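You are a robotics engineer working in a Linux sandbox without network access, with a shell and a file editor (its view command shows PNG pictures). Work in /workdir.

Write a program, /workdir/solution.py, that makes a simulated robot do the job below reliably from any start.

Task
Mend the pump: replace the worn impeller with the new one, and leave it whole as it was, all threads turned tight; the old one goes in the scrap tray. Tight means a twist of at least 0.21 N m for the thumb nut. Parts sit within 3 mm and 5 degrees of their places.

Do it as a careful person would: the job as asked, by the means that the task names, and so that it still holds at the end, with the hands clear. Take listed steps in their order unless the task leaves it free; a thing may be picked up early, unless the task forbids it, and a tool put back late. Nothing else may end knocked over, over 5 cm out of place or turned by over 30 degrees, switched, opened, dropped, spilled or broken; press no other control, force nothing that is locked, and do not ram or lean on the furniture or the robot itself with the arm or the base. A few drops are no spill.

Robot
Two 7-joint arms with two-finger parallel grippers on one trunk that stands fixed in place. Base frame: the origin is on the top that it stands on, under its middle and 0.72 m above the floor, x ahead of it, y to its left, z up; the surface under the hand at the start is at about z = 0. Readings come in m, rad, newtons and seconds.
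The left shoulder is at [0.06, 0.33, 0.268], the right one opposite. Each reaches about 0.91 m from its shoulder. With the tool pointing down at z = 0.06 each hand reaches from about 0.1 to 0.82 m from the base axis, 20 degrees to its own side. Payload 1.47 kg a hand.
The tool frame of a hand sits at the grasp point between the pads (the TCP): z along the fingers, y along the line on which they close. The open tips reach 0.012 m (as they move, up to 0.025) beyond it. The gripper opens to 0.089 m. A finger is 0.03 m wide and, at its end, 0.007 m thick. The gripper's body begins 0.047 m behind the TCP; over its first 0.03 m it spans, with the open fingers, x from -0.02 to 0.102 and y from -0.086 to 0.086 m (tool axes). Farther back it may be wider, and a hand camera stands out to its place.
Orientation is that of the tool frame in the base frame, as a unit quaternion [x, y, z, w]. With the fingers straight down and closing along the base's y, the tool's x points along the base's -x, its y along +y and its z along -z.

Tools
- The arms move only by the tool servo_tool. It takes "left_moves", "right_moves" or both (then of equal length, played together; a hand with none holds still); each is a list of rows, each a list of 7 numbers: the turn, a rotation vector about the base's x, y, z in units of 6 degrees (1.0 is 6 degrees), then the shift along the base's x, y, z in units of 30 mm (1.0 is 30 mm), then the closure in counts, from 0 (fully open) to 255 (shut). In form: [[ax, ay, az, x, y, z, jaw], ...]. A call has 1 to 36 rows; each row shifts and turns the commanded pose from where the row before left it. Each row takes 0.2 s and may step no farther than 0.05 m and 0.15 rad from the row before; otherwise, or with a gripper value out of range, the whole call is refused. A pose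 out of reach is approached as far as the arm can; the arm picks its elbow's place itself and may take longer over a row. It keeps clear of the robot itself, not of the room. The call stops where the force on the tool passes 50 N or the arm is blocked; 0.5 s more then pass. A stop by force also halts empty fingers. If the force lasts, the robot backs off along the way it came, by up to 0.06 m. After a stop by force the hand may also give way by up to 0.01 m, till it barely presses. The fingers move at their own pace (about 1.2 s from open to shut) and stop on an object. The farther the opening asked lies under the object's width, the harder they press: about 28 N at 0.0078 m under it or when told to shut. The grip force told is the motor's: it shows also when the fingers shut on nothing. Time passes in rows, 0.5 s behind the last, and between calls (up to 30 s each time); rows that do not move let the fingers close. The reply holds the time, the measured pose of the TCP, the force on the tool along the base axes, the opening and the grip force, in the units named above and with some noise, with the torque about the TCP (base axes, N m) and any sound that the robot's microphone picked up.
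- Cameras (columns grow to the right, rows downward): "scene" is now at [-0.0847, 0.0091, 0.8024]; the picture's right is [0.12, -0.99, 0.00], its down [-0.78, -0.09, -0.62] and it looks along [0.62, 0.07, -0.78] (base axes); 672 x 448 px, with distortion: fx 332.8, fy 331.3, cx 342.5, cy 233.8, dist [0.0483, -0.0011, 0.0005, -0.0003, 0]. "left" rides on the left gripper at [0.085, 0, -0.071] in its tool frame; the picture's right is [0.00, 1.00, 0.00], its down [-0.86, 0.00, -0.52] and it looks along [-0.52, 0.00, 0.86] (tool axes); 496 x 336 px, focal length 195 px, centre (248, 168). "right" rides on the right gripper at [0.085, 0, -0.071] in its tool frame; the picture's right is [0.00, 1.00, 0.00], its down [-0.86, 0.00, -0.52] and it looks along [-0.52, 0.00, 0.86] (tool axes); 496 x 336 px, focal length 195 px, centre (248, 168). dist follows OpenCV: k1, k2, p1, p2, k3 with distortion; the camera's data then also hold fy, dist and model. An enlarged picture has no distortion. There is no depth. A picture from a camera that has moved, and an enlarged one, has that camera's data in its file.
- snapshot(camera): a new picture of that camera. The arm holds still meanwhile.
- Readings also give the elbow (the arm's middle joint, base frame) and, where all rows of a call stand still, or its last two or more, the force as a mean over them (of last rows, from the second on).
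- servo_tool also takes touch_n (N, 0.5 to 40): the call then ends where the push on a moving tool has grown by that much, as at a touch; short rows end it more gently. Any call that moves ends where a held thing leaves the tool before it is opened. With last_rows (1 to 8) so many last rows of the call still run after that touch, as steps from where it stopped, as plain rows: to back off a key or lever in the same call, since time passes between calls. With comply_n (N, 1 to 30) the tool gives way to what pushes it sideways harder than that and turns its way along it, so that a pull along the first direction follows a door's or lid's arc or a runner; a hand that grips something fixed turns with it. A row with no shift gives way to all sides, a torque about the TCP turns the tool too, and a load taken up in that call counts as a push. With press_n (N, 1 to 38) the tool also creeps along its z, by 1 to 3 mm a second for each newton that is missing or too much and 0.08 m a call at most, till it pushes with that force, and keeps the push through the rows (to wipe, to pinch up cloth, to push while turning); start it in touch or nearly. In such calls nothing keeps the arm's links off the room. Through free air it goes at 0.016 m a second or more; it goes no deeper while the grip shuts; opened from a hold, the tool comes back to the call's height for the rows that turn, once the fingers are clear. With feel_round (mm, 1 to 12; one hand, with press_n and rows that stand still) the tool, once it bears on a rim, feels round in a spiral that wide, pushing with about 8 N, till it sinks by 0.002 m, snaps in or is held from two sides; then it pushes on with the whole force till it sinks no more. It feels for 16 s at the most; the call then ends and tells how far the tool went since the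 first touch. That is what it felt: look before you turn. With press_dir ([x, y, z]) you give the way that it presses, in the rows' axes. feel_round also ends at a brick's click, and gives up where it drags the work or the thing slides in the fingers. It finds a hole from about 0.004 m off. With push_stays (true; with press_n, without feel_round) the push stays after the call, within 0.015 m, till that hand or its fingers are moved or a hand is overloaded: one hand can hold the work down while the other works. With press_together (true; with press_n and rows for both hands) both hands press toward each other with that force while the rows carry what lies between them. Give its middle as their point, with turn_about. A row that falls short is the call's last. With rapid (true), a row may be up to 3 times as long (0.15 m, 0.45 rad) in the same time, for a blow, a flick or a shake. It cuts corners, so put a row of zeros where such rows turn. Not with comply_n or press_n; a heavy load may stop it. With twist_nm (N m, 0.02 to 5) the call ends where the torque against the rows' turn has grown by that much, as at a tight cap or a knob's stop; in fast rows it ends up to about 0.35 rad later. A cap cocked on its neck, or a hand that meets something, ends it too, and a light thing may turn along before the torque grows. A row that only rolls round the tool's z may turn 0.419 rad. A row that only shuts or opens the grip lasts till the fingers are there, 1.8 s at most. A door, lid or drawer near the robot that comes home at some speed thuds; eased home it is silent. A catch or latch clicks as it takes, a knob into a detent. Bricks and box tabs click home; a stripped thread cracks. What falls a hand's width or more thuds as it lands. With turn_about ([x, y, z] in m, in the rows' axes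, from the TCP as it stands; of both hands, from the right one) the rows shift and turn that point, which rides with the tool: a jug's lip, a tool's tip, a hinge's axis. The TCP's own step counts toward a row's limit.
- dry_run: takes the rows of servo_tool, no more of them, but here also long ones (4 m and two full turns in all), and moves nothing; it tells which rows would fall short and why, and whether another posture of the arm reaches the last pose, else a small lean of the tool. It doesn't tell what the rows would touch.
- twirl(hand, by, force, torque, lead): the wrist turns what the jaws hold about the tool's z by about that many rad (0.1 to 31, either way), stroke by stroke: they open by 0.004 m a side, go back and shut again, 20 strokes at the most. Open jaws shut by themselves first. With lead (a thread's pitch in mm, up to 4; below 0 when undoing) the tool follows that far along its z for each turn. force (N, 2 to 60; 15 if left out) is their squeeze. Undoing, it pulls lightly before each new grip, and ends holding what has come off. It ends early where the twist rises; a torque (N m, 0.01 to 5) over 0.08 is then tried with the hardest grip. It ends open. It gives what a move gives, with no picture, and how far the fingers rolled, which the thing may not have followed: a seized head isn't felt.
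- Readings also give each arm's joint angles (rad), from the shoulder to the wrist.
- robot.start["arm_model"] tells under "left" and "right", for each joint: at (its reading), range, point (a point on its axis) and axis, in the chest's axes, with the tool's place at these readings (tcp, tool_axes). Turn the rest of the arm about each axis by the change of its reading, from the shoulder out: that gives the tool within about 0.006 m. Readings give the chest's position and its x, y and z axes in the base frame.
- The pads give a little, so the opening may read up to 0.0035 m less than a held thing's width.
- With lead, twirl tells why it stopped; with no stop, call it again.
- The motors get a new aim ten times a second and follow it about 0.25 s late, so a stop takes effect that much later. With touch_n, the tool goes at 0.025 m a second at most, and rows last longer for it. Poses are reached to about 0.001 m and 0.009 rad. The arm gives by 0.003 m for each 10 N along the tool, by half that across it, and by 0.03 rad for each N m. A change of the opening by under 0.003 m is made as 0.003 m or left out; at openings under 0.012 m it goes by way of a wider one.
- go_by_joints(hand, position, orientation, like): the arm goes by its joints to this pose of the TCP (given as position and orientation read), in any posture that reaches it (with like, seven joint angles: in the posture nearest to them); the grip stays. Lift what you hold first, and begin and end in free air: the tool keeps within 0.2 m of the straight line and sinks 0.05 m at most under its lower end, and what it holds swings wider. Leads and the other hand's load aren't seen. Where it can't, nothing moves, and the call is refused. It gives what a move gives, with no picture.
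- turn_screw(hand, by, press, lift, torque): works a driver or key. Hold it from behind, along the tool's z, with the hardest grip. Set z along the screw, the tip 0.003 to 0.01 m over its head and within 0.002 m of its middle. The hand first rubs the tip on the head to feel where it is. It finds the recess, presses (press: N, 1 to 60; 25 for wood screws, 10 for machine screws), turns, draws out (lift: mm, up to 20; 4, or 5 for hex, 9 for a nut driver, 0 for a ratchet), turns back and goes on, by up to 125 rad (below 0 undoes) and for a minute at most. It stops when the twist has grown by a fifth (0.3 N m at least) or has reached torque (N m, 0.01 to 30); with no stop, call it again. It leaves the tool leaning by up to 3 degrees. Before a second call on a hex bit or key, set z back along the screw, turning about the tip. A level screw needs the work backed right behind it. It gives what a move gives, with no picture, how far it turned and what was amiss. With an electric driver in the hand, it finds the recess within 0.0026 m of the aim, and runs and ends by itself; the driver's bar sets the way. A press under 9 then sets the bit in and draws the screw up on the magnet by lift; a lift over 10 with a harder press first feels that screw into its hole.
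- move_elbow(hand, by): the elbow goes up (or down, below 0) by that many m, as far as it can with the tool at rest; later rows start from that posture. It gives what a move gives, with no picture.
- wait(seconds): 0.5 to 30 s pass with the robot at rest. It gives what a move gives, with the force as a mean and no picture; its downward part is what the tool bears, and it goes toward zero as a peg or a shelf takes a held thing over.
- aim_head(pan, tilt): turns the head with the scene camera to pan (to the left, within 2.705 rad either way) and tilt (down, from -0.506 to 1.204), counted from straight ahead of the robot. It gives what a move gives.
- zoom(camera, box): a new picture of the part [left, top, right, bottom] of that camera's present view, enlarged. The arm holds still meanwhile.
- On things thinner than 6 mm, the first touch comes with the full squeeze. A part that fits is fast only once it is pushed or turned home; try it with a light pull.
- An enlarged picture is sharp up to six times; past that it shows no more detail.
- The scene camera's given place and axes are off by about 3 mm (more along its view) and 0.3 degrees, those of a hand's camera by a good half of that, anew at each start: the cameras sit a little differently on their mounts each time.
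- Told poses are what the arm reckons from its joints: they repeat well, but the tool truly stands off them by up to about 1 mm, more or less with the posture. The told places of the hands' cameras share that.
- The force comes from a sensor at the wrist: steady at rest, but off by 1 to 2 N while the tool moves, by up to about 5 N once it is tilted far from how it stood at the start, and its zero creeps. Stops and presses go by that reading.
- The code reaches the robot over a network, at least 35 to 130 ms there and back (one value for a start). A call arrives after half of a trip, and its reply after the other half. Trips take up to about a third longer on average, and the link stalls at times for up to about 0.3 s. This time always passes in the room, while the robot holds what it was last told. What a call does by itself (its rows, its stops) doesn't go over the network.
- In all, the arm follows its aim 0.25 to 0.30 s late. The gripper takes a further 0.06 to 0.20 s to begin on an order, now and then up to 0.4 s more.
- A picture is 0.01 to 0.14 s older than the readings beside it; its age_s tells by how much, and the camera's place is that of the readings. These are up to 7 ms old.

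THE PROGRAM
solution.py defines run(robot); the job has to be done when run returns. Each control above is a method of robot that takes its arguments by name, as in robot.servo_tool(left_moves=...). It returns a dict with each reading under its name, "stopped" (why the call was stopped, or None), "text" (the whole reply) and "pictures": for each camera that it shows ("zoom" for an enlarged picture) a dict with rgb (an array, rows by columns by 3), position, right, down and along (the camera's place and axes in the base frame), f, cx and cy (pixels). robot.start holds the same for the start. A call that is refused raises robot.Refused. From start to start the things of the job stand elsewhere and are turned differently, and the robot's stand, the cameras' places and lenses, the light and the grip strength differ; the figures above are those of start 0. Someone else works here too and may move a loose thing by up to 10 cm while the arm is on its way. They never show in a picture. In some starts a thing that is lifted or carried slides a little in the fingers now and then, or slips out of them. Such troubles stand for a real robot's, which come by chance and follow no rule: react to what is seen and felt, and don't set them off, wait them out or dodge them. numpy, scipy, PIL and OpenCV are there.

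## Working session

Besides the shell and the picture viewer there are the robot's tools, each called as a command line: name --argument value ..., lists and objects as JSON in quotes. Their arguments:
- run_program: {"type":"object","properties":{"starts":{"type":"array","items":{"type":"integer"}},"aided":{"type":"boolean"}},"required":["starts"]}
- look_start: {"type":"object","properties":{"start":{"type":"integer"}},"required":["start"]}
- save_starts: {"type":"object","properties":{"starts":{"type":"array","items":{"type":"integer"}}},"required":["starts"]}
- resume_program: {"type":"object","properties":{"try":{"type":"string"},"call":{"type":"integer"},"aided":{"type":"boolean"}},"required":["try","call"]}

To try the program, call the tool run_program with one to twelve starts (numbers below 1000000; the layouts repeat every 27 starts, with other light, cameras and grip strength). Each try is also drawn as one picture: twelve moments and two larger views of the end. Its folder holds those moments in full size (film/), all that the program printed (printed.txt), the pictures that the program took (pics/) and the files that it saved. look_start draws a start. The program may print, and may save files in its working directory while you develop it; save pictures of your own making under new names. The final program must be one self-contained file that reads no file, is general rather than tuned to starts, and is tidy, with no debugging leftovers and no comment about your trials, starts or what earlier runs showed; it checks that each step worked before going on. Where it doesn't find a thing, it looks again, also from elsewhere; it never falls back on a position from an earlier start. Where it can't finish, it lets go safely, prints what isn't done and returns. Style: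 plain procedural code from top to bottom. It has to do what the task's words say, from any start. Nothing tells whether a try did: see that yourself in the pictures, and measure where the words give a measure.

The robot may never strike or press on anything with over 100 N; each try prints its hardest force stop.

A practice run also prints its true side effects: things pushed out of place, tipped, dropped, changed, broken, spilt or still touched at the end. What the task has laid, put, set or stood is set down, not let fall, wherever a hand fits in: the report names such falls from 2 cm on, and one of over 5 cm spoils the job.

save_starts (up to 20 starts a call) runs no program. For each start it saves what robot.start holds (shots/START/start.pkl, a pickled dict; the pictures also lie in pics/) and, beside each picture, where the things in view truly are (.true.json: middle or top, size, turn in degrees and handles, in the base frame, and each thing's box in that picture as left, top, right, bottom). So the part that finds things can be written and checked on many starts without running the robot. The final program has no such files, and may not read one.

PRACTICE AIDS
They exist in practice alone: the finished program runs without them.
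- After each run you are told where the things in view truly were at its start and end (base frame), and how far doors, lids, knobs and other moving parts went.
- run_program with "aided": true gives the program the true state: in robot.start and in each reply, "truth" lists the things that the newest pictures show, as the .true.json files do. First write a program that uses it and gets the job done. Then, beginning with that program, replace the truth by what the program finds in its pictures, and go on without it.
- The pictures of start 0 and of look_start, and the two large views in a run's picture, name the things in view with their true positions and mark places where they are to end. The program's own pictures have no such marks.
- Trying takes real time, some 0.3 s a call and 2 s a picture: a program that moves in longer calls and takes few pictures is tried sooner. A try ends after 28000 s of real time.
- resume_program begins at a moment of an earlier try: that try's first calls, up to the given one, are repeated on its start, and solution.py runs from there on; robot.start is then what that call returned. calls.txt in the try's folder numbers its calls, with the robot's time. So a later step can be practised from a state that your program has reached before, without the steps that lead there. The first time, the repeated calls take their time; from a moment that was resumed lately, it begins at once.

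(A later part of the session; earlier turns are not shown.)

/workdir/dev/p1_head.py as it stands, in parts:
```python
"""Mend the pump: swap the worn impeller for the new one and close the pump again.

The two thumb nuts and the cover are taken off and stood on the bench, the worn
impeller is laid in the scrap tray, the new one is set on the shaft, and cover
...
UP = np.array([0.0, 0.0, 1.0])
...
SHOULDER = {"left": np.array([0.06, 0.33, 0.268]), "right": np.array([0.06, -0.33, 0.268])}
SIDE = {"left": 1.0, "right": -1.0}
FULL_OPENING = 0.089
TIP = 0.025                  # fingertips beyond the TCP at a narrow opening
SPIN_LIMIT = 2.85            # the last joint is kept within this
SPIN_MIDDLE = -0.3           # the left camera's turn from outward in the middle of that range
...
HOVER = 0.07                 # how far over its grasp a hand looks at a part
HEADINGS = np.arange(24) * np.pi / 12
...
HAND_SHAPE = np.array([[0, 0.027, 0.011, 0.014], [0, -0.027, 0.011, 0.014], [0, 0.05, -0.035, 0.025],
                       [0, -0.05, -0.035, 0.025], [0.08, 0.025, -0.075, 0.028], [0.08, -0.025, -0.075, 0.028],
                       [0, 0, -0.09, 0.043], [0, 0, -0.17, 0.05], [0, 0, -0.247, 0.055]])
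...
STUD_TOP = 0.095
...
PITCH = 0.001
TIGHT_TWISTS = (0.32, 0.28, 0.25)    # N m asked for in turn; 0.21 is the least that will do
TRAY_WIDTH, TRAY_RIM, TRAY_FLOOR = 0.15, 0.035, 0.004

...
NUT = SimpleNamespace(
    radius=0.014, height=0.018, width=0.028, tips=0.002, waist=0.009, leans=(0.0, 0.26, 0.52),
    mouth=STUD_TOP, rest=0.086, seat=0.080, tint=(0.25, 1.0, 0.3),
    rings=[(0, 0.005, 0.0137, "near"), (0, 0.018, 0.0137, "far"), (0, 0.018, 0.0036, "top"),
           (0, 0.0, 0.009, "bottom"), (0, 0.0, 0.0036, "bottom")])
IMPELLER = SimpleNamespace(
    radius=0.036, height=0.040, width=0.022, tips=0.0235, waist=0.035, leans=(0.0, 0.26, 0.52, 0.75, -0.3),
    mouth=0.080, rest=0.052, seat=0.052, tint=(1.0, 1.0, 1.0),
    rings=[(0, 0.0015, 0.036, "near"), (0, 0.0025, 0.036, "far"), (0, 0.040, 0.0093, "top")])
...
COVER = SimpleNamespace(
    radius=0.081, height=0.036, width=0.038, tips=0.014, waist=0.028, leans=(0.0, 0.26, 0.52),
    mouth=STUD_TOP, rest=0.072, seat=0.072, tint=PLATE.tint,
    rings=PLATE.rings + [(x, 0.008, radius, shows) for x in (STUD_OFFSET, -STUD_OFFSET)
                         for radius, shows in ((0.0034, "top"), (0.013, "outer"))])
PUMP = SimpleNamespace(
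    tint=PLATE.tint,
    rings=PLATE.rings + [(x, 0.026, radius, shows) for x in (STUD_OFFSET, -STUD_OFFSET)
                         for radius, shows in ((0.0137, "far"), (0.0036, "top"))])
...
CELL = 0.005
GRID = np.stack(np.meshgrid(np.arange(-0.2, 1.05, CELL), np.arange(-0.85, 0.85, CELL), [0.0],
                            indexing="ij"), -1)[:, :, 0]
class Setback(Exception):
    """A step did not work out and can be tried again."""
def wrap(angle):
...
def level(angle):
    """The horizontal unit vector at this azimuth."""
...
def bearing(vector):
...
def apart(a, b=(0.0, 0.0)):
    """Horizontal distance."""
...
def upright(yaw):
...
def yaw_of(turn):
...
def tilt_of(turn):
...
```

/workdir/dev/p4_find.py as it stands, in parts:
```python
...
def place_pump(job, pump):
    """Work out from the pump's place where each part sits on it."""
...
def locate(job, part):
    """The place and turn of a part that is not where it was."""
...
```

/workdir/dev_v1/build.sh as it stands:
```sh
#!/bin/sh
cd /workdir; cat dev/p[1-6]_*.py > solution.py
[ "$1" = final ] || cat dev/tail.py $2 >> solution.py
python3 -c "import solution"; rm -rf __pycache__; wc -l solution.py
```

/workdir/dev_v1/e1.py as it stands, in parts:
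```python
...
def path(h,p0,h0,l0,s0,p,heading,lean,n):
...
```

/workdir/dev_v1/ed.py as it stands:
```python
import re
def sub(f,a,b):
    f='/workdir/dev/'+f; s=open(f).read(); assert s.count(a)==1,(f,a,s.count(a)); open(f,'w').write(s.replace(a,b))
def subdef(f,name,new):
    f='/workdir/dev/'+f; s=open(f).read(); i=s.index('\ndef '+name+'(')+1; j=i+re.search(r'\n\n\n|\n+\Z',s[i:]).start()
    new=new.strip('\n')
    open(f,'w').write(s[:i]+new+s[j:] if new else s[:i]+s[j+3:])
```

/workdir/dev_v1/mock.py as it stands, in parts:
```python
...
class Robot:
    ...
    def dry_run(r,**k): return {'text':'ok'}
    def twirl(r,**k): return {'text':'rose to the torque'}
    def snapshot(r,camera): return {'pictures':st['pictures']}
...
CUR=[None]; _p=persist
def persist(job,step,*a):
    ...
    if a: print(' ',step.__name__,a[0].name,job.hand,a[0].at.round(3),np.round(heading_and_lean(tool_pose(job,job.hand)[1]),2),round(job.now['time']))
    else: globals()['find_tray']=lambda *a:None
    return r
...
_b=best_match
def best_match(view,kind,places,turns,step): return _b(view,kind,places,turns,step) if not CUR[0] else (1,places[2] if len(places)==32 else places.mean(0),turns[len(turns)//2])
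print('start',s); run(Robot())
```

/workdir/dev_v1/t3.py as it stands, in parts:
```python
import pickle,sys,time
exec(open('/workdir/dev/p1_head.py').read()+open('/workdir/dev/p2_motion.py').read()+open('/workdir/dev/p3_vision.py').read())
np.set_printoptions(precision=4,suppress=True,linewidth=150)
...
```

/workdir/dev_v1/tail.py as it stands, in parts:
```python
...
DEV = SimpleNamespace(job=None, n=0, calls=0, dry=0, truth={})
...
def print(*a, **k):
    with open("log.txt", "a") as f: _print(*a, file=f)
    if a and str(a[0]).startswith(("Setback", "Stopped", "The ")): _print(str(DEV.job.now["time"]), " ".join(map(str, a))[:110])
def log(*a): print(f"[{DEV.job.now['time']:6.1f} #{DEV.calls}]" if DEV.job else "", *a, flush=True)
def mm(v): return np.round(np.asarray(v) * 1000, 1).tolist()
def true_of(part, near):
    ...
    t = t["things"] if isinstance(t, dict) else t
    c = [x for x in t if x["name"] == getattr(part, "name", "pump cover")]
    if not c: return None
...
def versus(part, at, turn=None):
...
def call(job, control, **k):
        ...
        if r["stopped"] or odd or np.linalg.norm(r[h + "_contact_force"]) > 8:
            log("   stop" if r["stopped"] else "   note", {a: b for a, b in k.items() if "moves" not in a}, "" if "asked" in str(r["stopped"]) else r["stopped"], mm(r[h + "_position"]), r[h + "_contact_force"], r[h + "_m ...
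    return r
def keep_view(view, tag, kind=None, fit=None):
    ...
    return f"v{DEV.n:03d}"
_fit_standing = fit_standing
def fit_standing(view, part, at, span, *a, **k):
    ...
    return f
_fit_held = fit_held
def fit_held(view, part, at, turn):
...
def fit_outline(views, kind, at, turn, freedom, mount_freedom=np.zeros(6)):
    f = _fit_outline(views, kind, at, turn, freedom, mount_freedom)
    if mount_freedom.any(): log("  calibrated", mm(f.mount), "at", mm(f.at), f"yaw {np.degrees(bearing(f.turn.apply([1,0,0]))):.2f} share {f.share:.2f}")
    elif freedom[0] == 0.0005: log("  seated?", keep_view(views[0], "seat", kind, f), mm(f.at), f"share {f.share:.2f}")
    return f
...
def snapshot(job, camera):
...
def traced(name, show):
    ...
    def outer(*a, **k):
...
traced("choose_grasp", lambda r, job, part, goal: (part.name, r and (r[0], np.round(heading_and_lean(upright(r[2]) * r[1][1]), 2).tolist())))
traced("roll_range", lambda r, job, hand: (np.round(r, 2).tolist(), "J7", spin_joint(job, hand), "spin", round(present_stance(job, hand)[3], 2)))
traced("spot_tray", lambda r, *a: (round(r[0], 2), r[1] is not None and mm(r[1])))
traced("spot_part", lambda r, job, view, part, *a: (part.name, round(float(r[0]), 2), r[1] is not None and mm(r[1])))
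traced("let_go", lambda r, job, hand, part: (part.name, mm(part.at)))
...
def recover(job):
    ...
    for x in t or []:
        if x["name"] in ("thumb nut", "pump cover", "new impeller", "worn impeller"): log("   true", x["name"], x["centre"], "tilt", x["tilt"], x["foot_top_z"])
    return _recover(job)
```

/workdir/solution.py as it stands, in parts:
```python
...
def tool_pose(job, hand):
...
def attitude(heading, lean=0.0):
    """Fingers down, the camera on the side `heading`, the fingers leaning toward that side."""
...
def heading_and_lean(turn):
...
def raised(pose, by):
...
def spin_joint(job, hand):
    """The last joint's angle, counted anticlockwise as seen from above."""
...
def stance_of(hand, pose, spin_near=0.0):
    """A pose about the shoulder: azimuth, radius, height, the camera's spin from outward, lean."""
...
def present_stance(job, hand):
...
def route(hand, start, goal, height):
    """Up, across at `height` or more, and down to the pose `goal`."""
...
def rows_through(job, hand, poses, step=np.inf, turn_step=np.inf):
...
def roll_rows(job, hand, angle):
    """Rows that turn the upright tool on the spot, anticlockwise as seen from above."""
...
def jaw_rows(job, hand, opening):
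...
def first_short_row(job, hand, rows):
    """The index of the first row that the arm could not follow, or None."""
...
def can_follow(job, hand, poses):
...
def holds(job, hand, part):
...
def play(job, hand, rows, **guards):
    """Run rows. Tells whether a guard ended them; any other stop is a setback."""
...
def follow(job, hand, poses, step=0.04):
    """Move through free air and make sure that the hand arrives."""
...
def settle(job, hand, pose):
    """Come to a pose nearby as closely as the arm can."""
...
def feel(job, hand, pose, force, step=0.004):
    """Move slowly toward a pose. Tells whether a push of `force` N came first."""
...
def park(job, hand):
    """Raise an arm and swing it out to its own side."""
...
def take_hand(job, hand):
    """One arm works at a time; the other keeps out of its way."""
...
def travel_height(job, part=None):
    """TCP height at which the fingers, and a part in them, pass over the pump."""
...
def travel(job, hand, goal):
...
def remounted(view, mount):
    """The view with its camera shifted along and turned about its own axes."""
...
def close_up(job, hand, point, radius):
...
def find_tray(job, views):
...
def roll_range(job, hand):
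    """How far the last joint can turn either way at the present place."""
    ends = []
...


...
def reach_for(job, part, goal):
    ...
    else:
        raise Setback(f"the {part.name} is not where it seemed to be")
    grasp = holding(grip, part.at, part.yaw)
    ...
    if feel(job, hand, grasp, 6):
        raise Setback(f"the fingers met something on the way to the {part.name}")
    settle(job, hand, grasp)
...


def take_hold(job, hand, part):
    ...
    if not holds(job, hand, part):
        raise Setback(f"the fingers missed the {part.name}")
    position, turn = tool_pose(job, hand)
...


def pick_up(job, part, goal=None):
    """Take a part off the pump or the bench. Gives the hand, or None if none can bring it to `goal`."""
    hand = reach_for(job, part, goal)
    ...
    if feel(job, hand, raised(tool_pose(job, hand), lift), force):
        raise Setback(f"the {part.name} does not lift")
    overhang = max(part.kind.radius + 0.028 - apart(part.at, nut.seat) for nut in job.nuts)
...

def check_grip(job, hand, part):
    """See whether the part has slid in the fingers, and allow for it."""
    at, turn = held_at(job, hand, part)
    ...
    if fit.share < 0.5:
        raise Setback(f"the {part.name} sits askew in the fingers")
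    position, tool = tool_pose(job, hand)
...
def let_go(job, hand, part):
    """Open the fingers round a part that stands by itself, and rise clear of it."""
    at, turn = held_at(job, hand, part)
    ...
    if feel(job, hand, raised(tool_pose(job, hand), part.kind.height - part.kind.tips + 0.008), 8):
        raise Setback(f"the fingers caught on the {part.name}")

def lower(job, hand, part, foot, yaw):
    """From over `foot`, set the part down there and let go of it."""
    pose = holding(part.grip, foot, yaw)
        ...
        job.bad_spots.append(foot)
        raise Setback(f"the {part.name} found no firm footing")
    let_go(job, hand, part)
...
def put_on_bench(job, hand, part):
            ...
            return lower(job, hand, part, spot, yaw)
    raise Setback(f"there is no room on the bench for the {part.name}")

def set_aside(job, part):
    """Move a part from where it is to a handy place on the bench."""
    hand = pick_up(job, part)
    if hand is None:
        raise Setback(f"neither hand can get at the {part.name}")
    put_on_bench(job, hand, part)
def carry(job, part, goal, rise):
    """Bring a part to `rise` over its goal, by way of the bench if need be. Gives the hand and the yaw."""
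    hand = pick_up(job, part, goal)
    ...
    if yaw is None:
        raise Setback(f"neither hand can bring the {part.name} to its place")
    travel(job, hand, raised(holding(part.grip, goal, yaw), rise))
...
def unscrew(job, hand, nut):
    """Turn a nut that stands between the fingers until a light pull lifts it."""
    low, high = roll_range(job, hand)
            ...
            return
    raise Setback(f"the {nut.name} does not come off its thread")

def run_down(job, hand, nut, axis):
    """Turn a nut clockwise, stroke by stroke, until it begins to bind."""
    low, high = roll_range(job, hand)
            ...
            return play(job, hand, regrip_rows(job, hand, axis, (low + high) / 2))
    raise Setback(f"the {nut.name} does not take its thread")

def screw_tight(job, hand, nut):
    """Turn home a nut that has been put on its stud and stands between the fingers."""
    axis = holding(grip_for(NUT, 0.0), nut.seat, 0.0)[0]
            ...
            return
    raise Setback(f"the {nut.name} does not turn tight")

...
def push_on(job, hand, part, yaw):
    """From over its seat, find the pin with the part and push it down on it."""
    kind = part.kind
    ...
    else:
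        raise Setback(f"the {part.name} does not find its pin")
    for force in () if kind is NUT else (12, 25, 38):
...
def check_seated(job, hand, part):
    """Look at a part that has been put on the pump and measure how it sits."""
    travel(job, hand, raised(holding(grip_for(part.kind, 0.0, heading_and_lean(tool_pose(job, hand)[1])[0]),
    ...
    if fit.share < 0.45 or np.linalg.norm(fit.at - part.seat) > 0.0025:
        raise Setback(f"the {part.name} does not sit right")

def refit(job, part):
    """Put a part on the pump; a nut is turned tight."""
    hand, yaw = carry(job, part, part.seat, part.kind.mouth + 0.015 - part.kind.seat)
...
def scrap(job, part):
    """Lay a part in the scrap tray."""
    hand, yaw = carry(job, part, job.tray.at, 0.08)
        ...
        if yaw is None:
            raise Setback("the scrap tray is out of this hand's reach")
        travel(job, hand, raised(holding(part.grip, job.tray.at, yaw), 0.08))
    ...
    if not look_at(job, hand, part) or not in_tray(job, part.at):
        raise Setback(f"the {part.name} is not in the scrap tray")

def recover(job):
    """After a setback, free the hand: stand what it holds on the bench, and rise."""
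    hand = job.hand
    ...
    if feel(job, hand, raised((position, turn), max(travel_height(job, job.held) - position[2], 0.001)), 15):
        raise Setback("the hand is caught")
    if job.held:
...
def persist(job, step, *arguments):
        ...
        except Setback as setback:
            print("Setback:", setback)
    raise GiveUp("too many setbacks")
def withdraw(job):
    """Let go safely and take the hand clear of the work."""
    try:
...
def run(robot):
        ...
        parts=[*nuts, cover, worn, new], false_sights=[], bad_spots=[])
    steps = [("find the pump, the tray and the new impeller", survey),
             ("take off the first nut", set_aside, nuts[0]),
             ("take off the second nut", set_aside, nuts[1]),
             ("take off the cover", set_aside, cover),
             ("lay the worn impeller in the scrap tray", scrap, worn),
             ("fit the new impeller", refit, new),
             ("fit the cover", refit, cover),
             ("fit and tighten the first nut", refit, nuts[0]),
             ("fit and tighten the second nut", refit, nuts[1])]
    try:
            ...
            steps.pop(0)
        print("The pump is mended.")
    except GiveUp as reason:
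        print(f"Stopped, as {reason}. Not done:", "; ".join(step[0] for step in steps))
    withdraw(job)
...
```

```bash
cd /workdir; cat > dev/p5_plan.py <<'E'
# ---------------------------------------------------------------- choosing a hand, a grip and a place

def grip_for(kind, lean, heading=0.0):
    """The tool's pose in the frame of the upright part that it holds."""
    turn = attitude(heading, lean)
    return (kind.tips + 0.015 * abs(np.sin(lean))) * UP - TIP * turn.apply(UP), turn


def holding(grip, foot, yaw):
    """The tool's pose when the part stands at `foot`."""
    return foot + upright(yaw).apply(grip[0]), upright(yaw) * grip[1]


def held_at(job, hand, part):
    """The place and turn of the part in the hand."""
    position, turn = tool_pose(job, hand)
    own = turn * part.grip[1].inv()
    return position - own.apply(part.grip[0]), own


def obstacles(job, part, foot):
    """Upright cylinders (x, y, radius, top) that a hand must keep clear of with the part at `foot`."""
    things = [(shoulder, 0.065, 0.34) for shoulder in SHOULDER.values()] + [(POLE, 0.06, 1.0)]
    if foot[2] < 0.05:
        things += [(job.pump.at, 0.053, 0.08), (job.pump.at, 0.095, 0.012)]
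        things += [(nut.seat, radius, top) for nut in job.nuts for radius, top in ((0.018, 0.072), (0.003, STUD_TOP))]
    for other in job.parts:
        if other is not part and not other.lost and not (other.seated and part.seated):
            things += [(other.at, other.kind.radius, other.at[2] + other.kind.tips),
                       (other.at, other.kind.width / 2, other.at[2] + other.kind.height)]
    if in_tray(job, foot):
        rim = [level(angle) / abs(level(angle)).max() for angle in np.arange(48) * np.pi / 24]
        things += [(job.tray.at + point, 0.002, TRAY_RIM) for point in upright(job.tray.yaw).apply(rim) * 0.072]
    else:
        things.append((job.tray.at, 0.09, TRAY_RIM))
    return np.array([[*at[:2], radius, top] for at, radius, top in things])


def efforts(job, hand, part, grip, foot, yaws):
    """How awkward it is to hold the part at `foot` at each yaw; 0 is easy, over 15 not worth a try."""
    turned = Rot.from_rotvec(np.outer(yaws, UP))
    positions, axes = foot + turned.apply(grip[0]), (turned * grip[1]).as_matrix()
    balls = positions[:, None] + (axes @ HAND_SHAPE[:, :3].T).transpose(0, 2, 1)

    wrists = balls[:, -1] - SHOULDER[hand]
    reach = np.hypot(apart(wrists) - 0.076, wrists[:, 2])
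    effort = np.maximum(0.24 - reach, reach - 0.56).clip(0) / 0.03 + 20 * ((reach < 0.14) | (reach > 0.645))

    headings = yaws + heading_and_lean(grip[1])[0]
    spins = abs(wrap(headings - bearing(foot - SHOULDER[hand]) - SIDE[hand] * SPIN_MIDDLE))
    effort += 0.1 * spins + (spins - 2.0).clip(0) * 2 + 20 * (spins > SPIN_LIMIT)
    for place, heading in job.snags:
        effort += 5 * (apart(place, foot) < 0.04) * np.exp(-(wrap(headings - heading) / 0.5) ** 2)

    things = obstacles(job, part, foot)
    gaps = np.hypot((apart(balls[:, :, None], things) - things[:, 2]).clip(0),
                    (balls[:, :, None, 2] - things[:, 3]).clip(0)).min(-1) - HAND_SHAPE[:, 3]
    effort += ((0.025 - gaps).clip(0) / 0.01).sum(1) + 10 * (gaps < -0.003).any(1)
    return effort + ((HAND_SHAPE[:, 3] + 0.02 - on_map(job.headroom, balls)).clip(0) / 0.1).sum(1)


def yaws_for(job, hand, part, foot):
    """The ways round that the part may be put at `foot`. One that is still to be turned over goes crosswise."""
    if part.lost:
        return bearing(foot - SHOULDER[hand]) + np.array([-1.9, -1.6, -1.3, 1.3, 1.6, 1.9])
    if part.kind is COVER:
        return (job.pump.yaw if foot is part.seat else part.yaw) + np.array([0, np.pi])
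    return HEADINGS


def way_to(job, hand, part, grip, foot, first=()):
    """The easiest yaw at which the hand can bring the part to `foot` after the poses `first`, or None."""
    yaws = yaws_for(job, hand, part, foot)
    start = stance_of(hand, first[-1], SIDE[hand] * SPIN_MIDDLE) if first else present_stance(job, hand)
    turning = abs(wrap(yaws + heading_and_lean(grip[1])[0] - start[0] - start[3]))
    effort = efforts(job, hand, part, grip, foot, yaws) + turning * (1.5 if part.kind is COVER else 0.3)
    for k in np.argsort(effort)[:12]:
        onward = route(hand, start, holding(grip, foot, yaws[k]), travel_height(job, part))
        if effort[k] < 15 and can_follow(job, hand, [*first, *onward]):
            return yaws[k]
    return None


def way_down(job, hand, grasp):
    """Poses that lead the open hand over a grasp and down to it."""
    return route(hand, present_stance(job, hand), raised(grasp, HOVER), travel_height(job)) + [grasp]


def by_hand(job, options):
    """The options (cost, hand, ...) in order of cost, hand by hand; each hand is made ready in its turn."""
    options = sorted(options, key=lambda option: option[0])
    for hand in dict.fromkeys(option[1] for option in options):
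        take_hand(job, hand)
        yield from [option[1:] for option in options if option[1] == hand][:40]


def choose_grasp(job, part, goal):
    """A hand, grip and yaw to take the part with and, if there is a goal, to bring it there; or None."""
    straight = goal is part.seat or (part.seated and part.kind is not IMPELLER)
    options, dead_ends = [], set()
    for hand, lean in product(SIDE, (0.0,) if straight else part.kind.leans):
        grip = grip_for(part.kind, lean)
        headings = yaws_for(job, hand, part, part.at.copy())
        effort = efforts(job, hand, part, grip, part.at, headings) + 3 * abs(lean) + 2 * (hand != job.hand)
        if goal is not None:
            effort += efforts(job, hand, part, grip, goal, yaws_for(job, hand, part, goal)).min()
        options += [(cost, hand, lean, heading) for cost, heading in zip(effort, headings) if cost < 17]
    for hand, lean, heading in by_hand(job, options):
        yaw = part.yaw if part.kind is COVER else heading
        grip = grip_for(part.kind, lean, heading - yaw)
        poses = way_down(job, hand, holding(grip, part.at, yaw))
        if (hand, lean) not in dead_ends and can_follow(job, hand, poses):
            if goal is None or way_to(job, hand, part, grip, goal, poses) is not None:
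                return hand, grip, yaw
            dead_ends.add((hand, lean))
    return None


def free_spots(job, hand, part):
    """Places on the bare bench for the part in this hand, the handiest first."""
    spots = GRID[::3, ::3].reshape(-1, 3)
    spots = spots[(apart(spots, job.pump.at) < 0.4) & (apart(spots, job.tray.at) > 0.1)]
    room = np.minimum(on_map(CELL * ndimage.distance_transform_edt(job.bare), spots), on_map(job.headroom, spots))
    things = np.vstack([obstacles(job, part, np.zeros(3))] + [[*at[:2], 0.03, 0] for at, _ in job.snags])
    room = np.minimum(room, (apart(spots[:, None], things) - things[:, 2]).min(1)) - part.kind.radius
    goal = job.tray.at if part is job.worn else part.seat
    cost = apart(spots, part.seat) + 3 * ((0.12 if part.lost else 0.05) - room).clip(0) + 10 * (room < 0.015)
    cost += sum(2 * (0.3 - apart(spots, column)).clip(0) for column in (POLE, *SHOULDER.values()))

    def effort_at_goal(user):
        return 2 * (user != hand) + min(efforts(job, user, part, grip_for(part.kind, lean), goal, HEADINGS).min()
                                        + 3 * abs(lean) for lean in (part.kind.leans if part is job.worn else (0.0,)))

    for user in {hand, min(SIDE, key=effort_at_goal)}:
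        cost += 3 * (abs(apart(spots, SHOULDER[user]) - 0.46) - (0.06 if part.lost else 0.13)).clip(0)
    chosen = []
    for k in np.argsort(cost):
        if cost[k] < 10 and len(chosen) < 8 and all(apart(spots[k], spot) > 0.05 for spot in chosen):
            chosen.append(spots[k])
    return chosen


def righting_grips(kind, tilt):
    """Ways to take a part that lies at this tilt and to set it down, upright if one move will do it.

    Each way has a cost, the camera's side (0: the one that the part's top points to, pi: the other),
    the grip about the waist, the grip about the spot under it once it is set down, and the tilt then.
    """
    def waist_height(at_tilt):
        return kind.waist + (kind is NUT) * (kind.radius - kind.waist) * np.sin(at_tilt) ** 2

    def depth_allowed(lean, ahead, at_tilt):
        return (waist_height(at_tilt) - kind.tips - 0.015 * abs(np.sin(lean)) - ahead * np.sin(lean)) / np.cos(lean)

    ends = (0.0, np.pi / 2, np.pi) if kind is NUT else (0.0,)
    for side, end, put_lean, ahead in product((0.0, np.pi), ends, (-0.5, -0.26, 0.0, 0.26, 0.52, 0.75, 1.07),
                                              (0.0, -0.008, 0.008)):
        take_lean = put_lean - np.cos(side) * (tilt - end)
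        if -0.56 < take_lean < 1.12:
            depth = min(0.009, depth_allowed(put_lean, ahead, end),
                        depth_allowed(take_lean, ahead, tilt) if kind is NUT else 1.0)
            if depth > 0.0005:
                take, put = attitude(0.0, take_lean), attitude(0.0, put_lean)
                pinch = [ahead, 0, TIP - depth]
                cost = 6 * end + 2 * (abs(take_lean) + abs(put_lean)) + 100 * abs(ahead) - 200 * depth
                yield cost, side, (-take.apply(pinch), take), (waist_height(end) * UP - put.apply(pinch), put), end


def choose_righting(job, part, lying):
    """A hand, a heading, two grips and the final tilt for setting down a part that lies as `lying`."""
    tilt, top = tilt_of(lying.turn), bearing(lying.turn.apply(UP))
    waist = lying.at + lying.turn.apply(part.kind.waist * UP)
    options = []
    for hand, (cost, side, take, put, end) in product(SIDE, righting_grips(part.kind, tilt)):
        headings = HEADINGS if np.sin(tilt) < 0.01 else np.array([top + side])
        effort = efforts(job, hand, part, take, waist, headings)
        options += [(cost + own + 2 * (hand != job.hand), hand, heading, take, put, end)
                    for own, heading in zip(effort, headings) if own < 22]
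    for hand, heading, take, put, end in by_hand(job, options):
        if can_follow(job, hand, way_down(job, hand, holding(take, waist, heading))):
            return hand, heading, take, put, end
    raise Setback(f"neither hand can get at the {part.name}")


E
cat > dev/p6_steps.py <<'E'
# ---------------------------------------------------------------- measuring the pump

def roll_range(job, hand):
    """How far the last joint can turn either way at the present place."""
    ends = []
    for limit in (-SPIN_LIMIT, SPIN_LIMIT):
        angle = limit - spin_joint(job, hand)
        rows = roll_rows(job, hand, angle)
        short = first_short_row(job, hand, rows)
        ends.append(limit if short is None else spin_joint(job, hand) + angle * max(short - 0.5, 0) / len(rows))
    if ends[1] - ends[0] < 1.0:
        raise Setback(f"the {hand} wrist has no room to turn")
    return ends


def calibrate(job, hand):
    """From over the pump, look at it from three sides to learn where it is and how the camera sits on the hand."""
    low, high = roll_range(job, hand)
    position, views = tool_pose(job, hand)[0], []
    job.mount.pop(hand, None)
    for spin, rise in zip(np.linspace(low, high, 7)[1::2], (0.02, 0.0, 0.01)):
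        play(job, hand, roll_rows(job, hand, spin - spin_joint(job, hand)))
        follow(job, hand, [(position + rise * UP, tool_pose(job, hand)[1])])
        views.append(close_up(job, hand, job.pump.at + 0.02 * UP, 0.103))
    fits = [fit_resting(view, PUMP, job.pump.at, upright(job.pump.yaw), 0.021) for view in views]
    fit = fit_outline(views, PUMP, np.mean([fit.at for fit in fits], axis=0),
                      max(fits, key=lambda fit: fit.share).turn, np.array([0.005, 0.005, 0, 0, 0, 0.05]),
                      np.array([0.002, 0.002, 0.003, 0.003, 0.003, 0.003]))
    if fit.share < 0.6:
        raise Setback(f"the {hand} camera's views of the pump do not agree")
    job.mount[hand], job.pump_seen[hand] = fit.mount, SimpleNamespace(at=fit.at, yaw=yaw_of(fit.turn))
    place_pump(job, job.pump_seen[hand])
    job.cover.yaw = job.pump.yaw


def measure_pump(job):
    """Let each hand that reaches the pump measure it; the one that is better placed comes last."""
    for hand in sorted(SIDE, key=lambda hand: -abs(apart(job.pump.at, SHOULDER[hand]) - 0.48)):
        if hand not in job.pump_seen:
            take_hand(job, hand)
            outward = bearing(job.pump.at - SHOULDER[hand])
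            over = holding(grip_for(COVER, 0.0), job.pump.at + HOVER * UP, outward - SIDE[hand] * 0.9)
            poses = route(hand, present_stance(job, hand), over, travel_height(job))
            if can_follow(job, hand, poses):
                job.jaw[hand] = 0.0
                follow(job, hand, poses)
                calibrate(job, hand)
    if not job.pump_seen:
        raise Setback("neither hand reaches the pump")


# ---------------------------------------------------------------- handling a part

def look_down(job, hand, kind, at, turn, grasp, span):
    """Take the open hand over a grasp and measure from there where the part is. Gives None if it is not there."""
    job.jaw[hand] = 0.0
    travel(job, hand, raised(grasp, HOVER))
    view = close_up(job, hand, at + turn.apply(0.5 * kind.height * UP), kind.radius + 0.02)
    fit = fit_resting(view, kind, at, turn, span)
    return fit if fit.share > (0.7 if kind is NUT and tilt_of(turn) < 0.1 else 0.45) else None


def approach(job, hand, part, grasp):
    """From over a grasp, lower the open fingers round the part."""
    play(job, hand, jaw_rows(job, hand, part.kind.width + (0.012 if part.kind is NUT else 0.018)))
    settle(job, hand, raised(grasp, HOVER - 0.015))
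    if feel(job, hand, grasp, 6):
        job.snags.append((grasp[0], heading_and_lean(grasp[1])[0]))
        raise Setback(f"the fingers met something on the way to the {part.name}")
    settle(job, hand, grasp)


def shut_on(job, hand, part):
    if not holds(job, hand, part):
        play(job, hand, jaw_rows(job, hand, 0.0))
    if not holds(job, hand, part):
        raise Setback(f"the fingers missed the {part.name}")


def lift_off(job, hand, part):
    """Raise the part in the hand clear of its pin, or off the bench and out from under the pump's ears."""
    on_pump, part.seated = part.at[2] > 0.04, False
    lift = max(part.kind.mouth + 0.006 - part.at[2], 0.016) if on_pump else 0.016
    if feel(job, hand, raised(tool_pose(job, hand), lift), 36 if on_pump and part.kind is not NUT else 8):
        raise Setback(f"the {part.name} does not lift")
    overhang = max(part.kind.radius + 0.028 - apart(part.at, nut.seat) for nut in job.nuts)
    if not on_pump and overhang > 0:
        position, turn = tool_pose(job, hand)
        feel(job, hand, (position + (overhang + 0.005) * level(bearing(part.at - job.pump.at)), turn), 8)


def pick_up(job, part, goal=None):
    """Take a part off the pump or the bench. Gives the hand, or None if none can bring it to `goal`."""
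    for _ in range(4):
        if part.lost:
            retrieve(job, part)
        choice = choose_grasp(job, part, goal)
        if choice is None:
            return None
        hand, grip, yaw = choice
        fit = look_down(job, hand, part.kind, part.at, upright(yaw), holding(grip, part.at, yaw),
                        0.006 if part.seated else 0.018)
        if fit:
            break
        part.lost, part.not_at = True, part.not_at + [part.at]
    else:
        raise Setback(f"the {part.name} is not where it seemed to be")
    part.at, part.yaw = fit.at, yaw_of(fit.turn)
    approach(job, hand, part, holding(grip, part.at, part.yaw))
    if part.kind is NUT and part.seated:
        unscrew(job, hand, part)
    shut_on(job, hand, part)
    position, turn = tool_pose(job, hand)
    if part.kind is not COVER:
        part.yaw = heading_and_lean(turn)[0]
    own = upright(part.yaw).inv()
    part.grip, part.not_at, job.held = (own.apply(position - part.at) * [1, 0, 1], own * turn), [], part
    lift_off(job, hand, part)
    return hand


def let_go(job, hand, part):
    """Open the fingers round a part that stands by itself, and rise clear of it."""
    at, turn = held_at(job, hand, part)
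    part.at, part.yaw, job.held = at, yaw_of(turn), None
    play(job, hand, jaw_rows(job, hand, part.kind.width + 0.012))
    if feel(job, hand, raised(tool_pose(job, hand), 0.03), 8):
        raise Setback(f"the fingers caught on the {part.name}")


def lower(job, hand, part, foot, yaw):
    """From over `foot`, set the part down there and let go of it."""
    pose = holding(part.grip, foot, yaw)
    touched = feel(job, hand, raised(pose, 0.008), 4) or feel(job, hand, raised(pose, -0.012), 4, 0.002)
    if not touched or held_at(job, hand, part)[0][2] > foot[2] + 0.011:
        job.snags.append((foot, heading_and_lean(pose[1])[0]))
        raise Setback(f"the {part.name} found no firm footing")
    let_go(job, hand, part)
    part.at[2] = foot[2]


def put_on_bench(job, hand, part):
    for spot in free_spots(job, hand, part):
        yaw = way_to(job, hand, part, part.grip, spot)
        if yaw is not None:
            travel(job, hand, raised(holding(part.grip, spot, yaw), 0.05))
            return lower(job, hand, part, spot, yaw)
    raise Setback(f"there is no room on the bench for the {part.name}")


def set_aside(job, part):
    """Move a part from where it is to a handy place on the bench."""
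    hand = pick_up(job, part)
    if hand is None:
        raise Setback(f"neither hand can get at the {part.name}")
    put_on_bench(job, hand, part)


def carry(job, part, goal, rise):
    """Bring a part to `rise` over its goal, by way of the bench if need be. Gives the hand and the yaw."""
    hand = pick_up(job, part, goal)
    if hand is None:
        set_aside(job, part)
        hand = pick_up(job, part, goal)
    yaw = None if hand is None else way_to(job, hand, part, part.grip, goal)
    if yaw is None:
        raise Setback(f"neither hand can bring the {part.name} to its place")
    travel(job, hand, raised(holding(part.grip, goal, yaw), rise))
    return hand, yaw


# ---------------------------------------------------------------- picking up after a fall

def settled(job, part, found):
    """A measured place and turn, evened out to the nearest way in which the part can lie on something level."""
    tilt, axis = tilt_of(found.turn), found.turn.apply(UP)
    waist = found.at + part.kind.waist * axis
    even = round(tilt / (np.pi / 2)) * np.pi / 2 if part.kind is NUT else 0.0
    if abs(tilt - even) > (0.4 if part.kind is NUT else 0.1):
        return found
    turn = Rot.from_euler("ZY", [bearing(axis) if even else yaw_of(found.turn), even])
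    lying = TRAY_FLOOR * in_tray(job, waist) + (NUT.radius if even == np.pi / 2 else part.kind.waist)
    if abs(waist[2] - lying) < (0.008 if apart(waist, job.pump.at) < 0.1 else 0.02):
        waist[2] = lying
    return SimpleNamespace(at=waist - turn.apply(part.kind.waist * UP), turn=turn)


def stand_up(job, part, lying):
    """Take a part as it lies and set it on the bench, upright or nearer to it."""
    hand, heading, take, put, end = choose_righting(job, part, lying)
    to_waist = lying.turn.apply(part.kind.waist * UP)
    fit = look_down(job, hand, part.kind, lying.at, lying.turn, holding(take, lying.at + to_waist, heading), 0.009)
    if fit is None:
        raise Setback(f"the {part.name} does not lie as it seemed to")
    heading += (fit.turn * lying.turn.inv()).as_rotvec()[2]
    approach(job, hand, part, holding(take, fit.at + fit.turn.apply(part.kind.waist * UP), heading))
    shut_on(job, hand, part)
    part.grip, part.yaw, part.lost, part.not_at, job.held = put, heading, end > 0, [], part
    lift_off(job, hand, part)
    position, turn = tool_pose(job, hand)
    if feel(job, hand, raised((position, turn), max(travel_height(job, part) + part.kind.radius - position[2], 0.01)), 15):
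        raise Setback(f"the {part.name} is caught")
    put_on_bench(job, hand, part)
    part.lost = True


def retrieve(job, part):
    """Find a part that fell or was moved, and see to it that it stands upright, on the bench or on its pin."""
    kind = part.kind
    for _ in range(6):
        found = settled(job, part, locate(job, part))
        part.at, part.yaw = found.at.copy(), yaw_of(found.turn)
        standing = tilt_of(found.turn) < 0.01
        part.seated = standing and apart(part.at, part.seat) < 0.004 and kind.seat - 0.006 < part.at[2] < kind.rest + 0.004
        if part.seated:
            part.at[2] = np.clip(part.at[2], kind.seat, kind.rest)
        if part.seated or (standing and part.at[2] < TRAY_FLOOR + 0.001):
            part.lost = False
            return
        stand_up(job, part, found)
    raise Setback(f"the {part.name} cannot be stood up")


# ---------------------------------------------------------------- the threads

def regrip(job, hand, nut, axis, spin):
    """Let go of a nut, centre on its axis, roll the last joint to `spin` and grip again."""
    play(job, hand, jaw_rows(job, hand, NUT.width + 0.009))
    rows = rows_through(job, hand, [(axis, attitude(heading_and_lean(tool_pose(job, hand)[1])[0]))], 0.01, 0.1)
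    if play(job, hand, rows + roll_rows(job, hand, spin - spin_joint(job, hand)), twist_nm=0.4):
        raise Setback(f"the fingers met something beside the {nut.name}")
    shut_on(job, hand, nut)


def unscrew(job, hand, nut):
    """Turn a nut that stands between the fingers until a light pull lifts it."""
    low, high = roll_range(job, hand)
    axis, risen = tool_pose(job, hand)[0], 0.0
    for _ in range(int(10 * 2 * np.pi / (high - low)) + 1):
        regrip(job, hand, nut, axis + risen * UP, low)
        play(job, hand, roll_rows(job, hand, high - low))
        risen = min(risen + PITCH * (high - low) / (2 * np.pi), NUT.rest - nut.at[2])
        before = tool_pose(job, hand)
        if not feel(job, hand, raised(before, 0.008), 8):
            nut.at = nut.at + (risen + tool_pose(job, hand)[0][2] - before[0][2]) * UP
            return
    raise Setback(f"the {nut.name} does not come off its thread")


def run_down(job, hand, nut, axis):
    """Turn a nut clockwise, stroke by stroke, until it begins to bind."""
    low, high = roll_range(job, hand)
    for _ in range(int(9 * 2 * np.pi / (high - low)) + 1):
        regrip(job, hand, nut, axis + 0.0005 * UP, high)
        down = [[0, 0, 0, 0, 0, -PITCH / 0.03, job.jaw[hand]]]
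        if play(job, hand, down + roll_rows(job, hand, low - high), twist_nm=0.15):
            return regrip(job, hand, nut, axis, (low + high) / 2)
    raise Setback(f"the {nut.name} does not take its thread")


def screw_tight(job, hand, nut):
    """Turn home a nut that has been put on its stud and stands between the fingers."""
    axis = holding(grip_for(NUT, 0.0), nut.seat, 0.0)[0]
    for twist in TIGHT_TWISTS:
        run_down(job, hand, nut, axis)
        reply = call(job, "twirl", hand=hand, by=4.0, force=30, lead=PITCH * 1000, torque=twist)
        play(job, hand, jaw_rows(job, hand, NUT.width + 0.012))
        if "rose to the torque" in reply["text"]:
            return
    raise Setback(f"the {nut.name} does not turn tight")


# ---------------------------------------------------------------- the steps of the job

def check_grip(job, hand, part):
    """See whether the part has slid in the fingers, and allow for it."""
    at, turn = held_at(job, hand, part)
    view = close_up(job, hand, at + 0.5 * part.kind.height * UP, part.kind.radius + 0.012)
    fit = fit_held(view, part, at, turn)
    if fit.share < 0.5:
        raise Setback(f"the {part.name} sits askew in the fingers")
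    position, tool = tool_pose(job, hand)
    across, offset = tool.apply([0, 1, 0]), position - fit.at
    part.grip = fit.turn.inv().apply(offset - (offset @ across) * across), fit.turn.inv() * tool


def sink(job, hand, part):
    """Let the part down, pushing harder only once it is well on its pin. Tells whether it got on."""
    kind = part.kind
    for force in (4, 6, 8) if kind is NUT else (4, 6, 8, 14, 25, 38):
        height = held_at(job, hand, part)[0][2]
        if height < kind.rest + 0.0015 or (force > 8 and height > kind.mouth - 0.005):
            break
        feel(job, hand, raised(tool_pose(job, hand), kind.rest - 0.003 - force / 2500 - height), force, 0.002)
    return held_at(job, hand, part)[0][2] < kind.mouth - 0.005


def push_on(job, hand, part, yaw):
    """From over its seat, find the pin with the part and push it down on it."""
    check_grip(job, hand, part)
    for ahead, aside in PROBES:
        over = part.seat + upright(yaw).apply([ahead, aside, part.kind.mouth + 0.006 - part.kind.seat])
        settle(job, hand, holding(part.grip, over, yaw))
        if sink(job, hand, part):
            return
        feel(job, hand, holding(part.grip, over, yaw), 8)
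    raise Setback(f"the {part.name} does not find its pin")


def check_seated(job, hand, part):
    """Look at a part that has been put on the pump and measure how it sits."""
    kind, heading = part.kind, heading_and_lean(tool_pose(job, hand)[1])[0]
    part.at, part.yaw = part.seat.copy(), job.pump.yaw
    travel(job, hand, raised(holding(grip_for(kind, 0.0), part.seat, heading), HOVER))
    play(job, hand, jaw_rows(job, hand, FULL_OPENING))
    view = close_up(job, hand, part.seat + 0.5 * kind.height * UP, kind.radius + 0.02)
    _, at, turn = best_match(view, kind, part.seat + np.outer(np.arange(30) / 1000, UP), [upright(part.yaw)], 0.0015)
    fit = fit_outline([view], kind, at, turn, np.array([0.0005, 0.0005, 0.005, 0, 0, 0.01]))
    if fit.share < 0.5 or apart(fit.at, part.seat) > 0.003 or abs(fit.at[2] - kind.seat) > 0.003:
        part.lost = True
        raise Setback(f"the {part.name} does not sit right")


def refit(job, part):
    """Put a part on the pump; a nut is turned tight."""
    hand, yaw = carry(job, part, part.seat, part.kind.mouth + 0.015 - part.kind.seat)
    push_on(job, hand, part, yaw)
    part.seated = True
    if part.kind is NUT:
        part.at, part.lost, job.held = part.seat.copy(), True, None
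        screw_tight(job, hand, part)
        part.lost = False
    else:
        let_go(job, hand, part)
    check_seated(job, hand, part)


def scrap(job, part):
    """Lay a part in the scrap tray."""
    hand, yaw = carry(job, part, job.tray.at, 0.08)
    for _ in range(3):
        expected = job.tray.at
        find_tray(job, [snapshot(job, hand)])
        if apart(job.tray.at, expected) < 0.015:
            break
        yaw = way_to(job, hand, part, part.grip, job.tray.at)
        if yaw is None:
            raise Setback("the scrap tray is out of this hand's reach")
        travel(job, hand, raised(holding(part.grip, job.tray.at, yaw), 0.08))
    lower(job, hand, part, job.tray.at, yaw)
    fit = look_down(job, hand, part.kind, part.at, upright(yaw), holding(part.grip, part.at, yaw), 0.018)
    find_tray(job, [snapshot(job, hand)])
    if fit is None or not in_tray(job, fit.at, 0.03):
        part.lost = True
        raise Setback(f"the {part.name} is not in the scrap tray")


def recover(job):
    """After a setback, free the hand: stand what it holds on the bench, and rise."""
    def caught():
        position, turn = tool_pose(job, hand)
        return feel(job, hand, raised((position, turn), max(travel_height(job, job.held) - position[2], 0.001)), 15)

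    hand, part = job.hand, job.held
    if hand is None:
        return
    if part and not caught():
        put_on_bench(job, hand, part)
        part.lost = True
    elif part:
        part.at, part.lost, job.held = held_at(job, hand, part)[0], True, None
    play(job, hand, jaw_rows(job, hand, job.now[hand + "_gripper_width"] + 0.01))
    if caught():
        raise Setback("the hand is caught")


def persist(job, step, *arguments):
    """Do a step, and after a setback start it afresh. Tells whether it got done."""
    for attempt in range(8):
        try:
            if attempt:
                recover(job)
            step(job, *arguments)
            return True
        except Setback as setback:
            print("Setback:", setback)
    return False


def withdraw(job):
    """Let go safely and take the hand clear of the work."""
    recover(job)
    if job.hand:
        park(job, job.hand)


def new_part(name, kind, colour, seated):
    seat = np.zeros(3)
    return SimpleNamespace(name=name, kind=kind, colour=colour, seat=seat, at=seat, yaw=0.0, seated=seated,
                           lost=False, not_at=[], grip=None)


def run(robot):
    nuts = [new_part("thumb nut", NUT, "red", True) for _ in range(2)]
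    cover = new_part("pump cover", COVER, "grey", True)
    worn = new_part("worn impeller", IMPELLER, "brown", True)
    new = new_part("new impeller", IMPELLER, "white", False)
    job = SimpleNamespace(
        robot=robot, now=dict(robot.start), jaw={"left": 0.0, "right": 0.0}, hand=None, held=None,
        mount={}, pump_seen={}, tray=SimpleNamespace(), snags=[],
        nuts=nuts, cover=cover, worn=worn, new=new, parts=[*nuts, cover, worn, new])
    steps = [("find the pump, the tray and the new impeller", survey),
             ("measure the pump", measure_pump),
             ("take off the first nut", set_aside, nuts[0]),
             ("take off the second nut", set_aside, nuts[1]),
             ("take off the cover", set_aside, cover),
             ("lay the worn impeller in the scrap tray", scrap, worn),
             ("fit the new impeller", refit, new),
             ("fit the cover", refit, cover),
             ("fit and tighten the first nut", refit, nuts[0]),
             ("fit and tighten the second nut", refit, nuts[1])]
    while steps and persist(job, *steps[0][1:]):
        steps.pop(0)
    undone = [step[0] for step in steps] + ([] if persist(job, withdraw) else ["take the hands clear"])
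    print("Not done: " + "; ".join(undone) if undone else "The pump is mended.")
E
python3 - <<'E'
import sys; sys.path.insert(0,'/workdir/dev')
from ed import *
sub('p1_head.py','''SIDE = {''','''POLE = np.array([-0.01, 0.0, 0.0])      # the foot of the head's mast
SIDE = {''')
sub('p1_head.py','''TRAY_WIDTH, TRAY_RIM''','''PROBES = np.array([(0, 0), (-2, 0), (2, 0), (1, 1.8), (-1, -1.8), (-1, 1.8), (1, -1.8), (-4, 0), (4, 0)]) / 1000
TRAY_WIDTH, TRAY_RIM''')
sub('p5_plan.py','''        if other is not part and not other.lost and not (other.seated and part.seated):
''','''        if other is not part and not other.lost and (foot[2] < 0.05 or not other.seated):
''')
s=open('/workdir/dev/tail.py').read()
a=s.index('_fit_standing = fit_standing'); b=s.index('_fit_held = fit_held')
s=s[:a]+'''_fit_resting = fit_resting
def fit_resting(view, kind, at, turn, span):
    f = _fit_resting(view, kind, at, turn, span)
    part = next((p for p in DEV.job.parts if p.kind is kind and (kind is not IMPELLER or apart(p.at, at) < 0.05)), None)
    log("  look", part.name if part else "pump", keep_view(view, "stand", kind, f), "at", mm(f.at), "moved", mm(f.at - at)[:2], f"share {f.share:.2f}", versus(part, f.at, f.turn) if part else "")
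    return f
_fit_lying = fit_lying
def fit_lying(job, views, part, around):
    t = time.process_time(); f = _fit_lying(job, views, part, around)
    names = [keep_view(remounted(v, f.mount) if f else v, "lying", part.kind, f) for v in views]
    pickle.dump((part.name, around, {k: v for k, v in vars(job).items() if k not in ("robot", "now")}, f and f.mount), open(f"{names[0]}_case.pk", "wb"))
    log("  lying", part.name, names, f"cpu {time.process_time() - t:.0f}", f and (mm(f.at), f"tilt {np.degrees(tilt_of(f.turn)):.0f} share {f.share:.2f}", versus(part, f.at, f.turn)))
    return f
'''+s[b:]
s=s.replace('("Setback", "Stopped", "The ")','("Setback", "Not done", "The ")')
s=s.replace('traced("spot_part", lambda r, job, view, part, *a:','traced("choose_righting", lambda r, job, part, lying: (r[0], "heading", round(r[1], 2), "leans", round(heading_and_lean(r[2][1])[1], 2), round(heading_and_lean(r[3][1])[1], 2), "end", round(r[4], 2)))\ntraced("spot_part", lambda r, job, view, part, *a:')
s=s.replace('''    elif freedom[0] == 0.0005''','''    elif freedom[0] == 0.0005''').replace('if mount_freedom.any(): log','if mount_freedom[3]: log')
s=s.replace('traced("roll_range"','#traced("roll_range"')
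open('/workdir/dev/tail.py','w').write(s)
s=open('/workdir/dev/mock.py').read()
s=s.replace("    else: globals()['find_tray']","    else: globals()['find_tray']").replace("if not CUR[0] else (1,places[2] if len(places)==32","if not hasattr(J,'headroom') else (1,places[0] if len(places)==30")
open('/workdir/dev/mock.py','w').write(s)
E
dev/build.sh; python3 -m pyflakes solution.py 2>&1 | head; for s in 0 7 24; do python3 dev/mock.py $s 2>&1 | tail -11; done
```

```text
1544 solution.py
python3.13: No module named pyflakes
start 0
Setback: the fingers met something beside the thumb nut
Setback: the fingers met something beside the thumb nut
Setback: the fingers met something beside the thumb nut
Setback: the fingers met something beside the thumb nut
Setback: the fingers met something beside the thumb nut
Setback: the fingers met something beside the thumb nut
Setback: the fingers met something beside the thumb nut
Setback: the fingers met something beside the thumb nut
  set_aside thumb nut left [0.381 0.056 0.08 ] [ 2.73 -0.  ] 409
Not done: take off the first nut; take off the second nut; take off the cover; lay the worn impeller in the scrap tray; fit the new impeller; fit the cover; fit and tighten the first nut; fit and tighten the second nut
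start 7
Setback: the fingers met something beside the thumb nut
Setback: the fingers met something beside the thumb nut
Setback: the fingers met something beside the thumb nut
Setback: the fingers met something beside the thumb nut
Setback: the fingers met something beside the thumb nut
Setback: the fingers met something beside the thumb nut
Setback: the fingers met something beside the thumb nut
Setback: the fingers met something beside the thumb nut
  set_aside thumb nut right [0.261 0.204 0.08 ] [ 4.64 -0.  ] 404
Not done: take off the first nut; take off the second nut; take off the cover; lay the worn impeller in the scrap tray; fit the new impeller; fit the cover; fit and tighten the first nut; fit and tighten the second nut
start 24
Setback: the fingers met something beside the thumb nut
Setback: the fingers met something beside the thumb nut
Setback: the fingers met something beside the thumb nut
Setback: the fingers met something beside the thumb nut
Setback: the fingers met something beside the thumb nut
Setback: the fingers met something beside the thumb nut
Setback: the fingers met something beside the thumb nut
Setback: the fingers met something beside the thumb nut
  set_aside thumb nut right [0.291 0.302 0.08 ] [ 4.65 -0.  ] 405
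Not done: take off the first nut; take off the second nut; take off the cover; lay the worn impeller in the scrap tray; fit the new impeller; fit the cover; fit and tighten the first nut; fit and tighten the second nut
```

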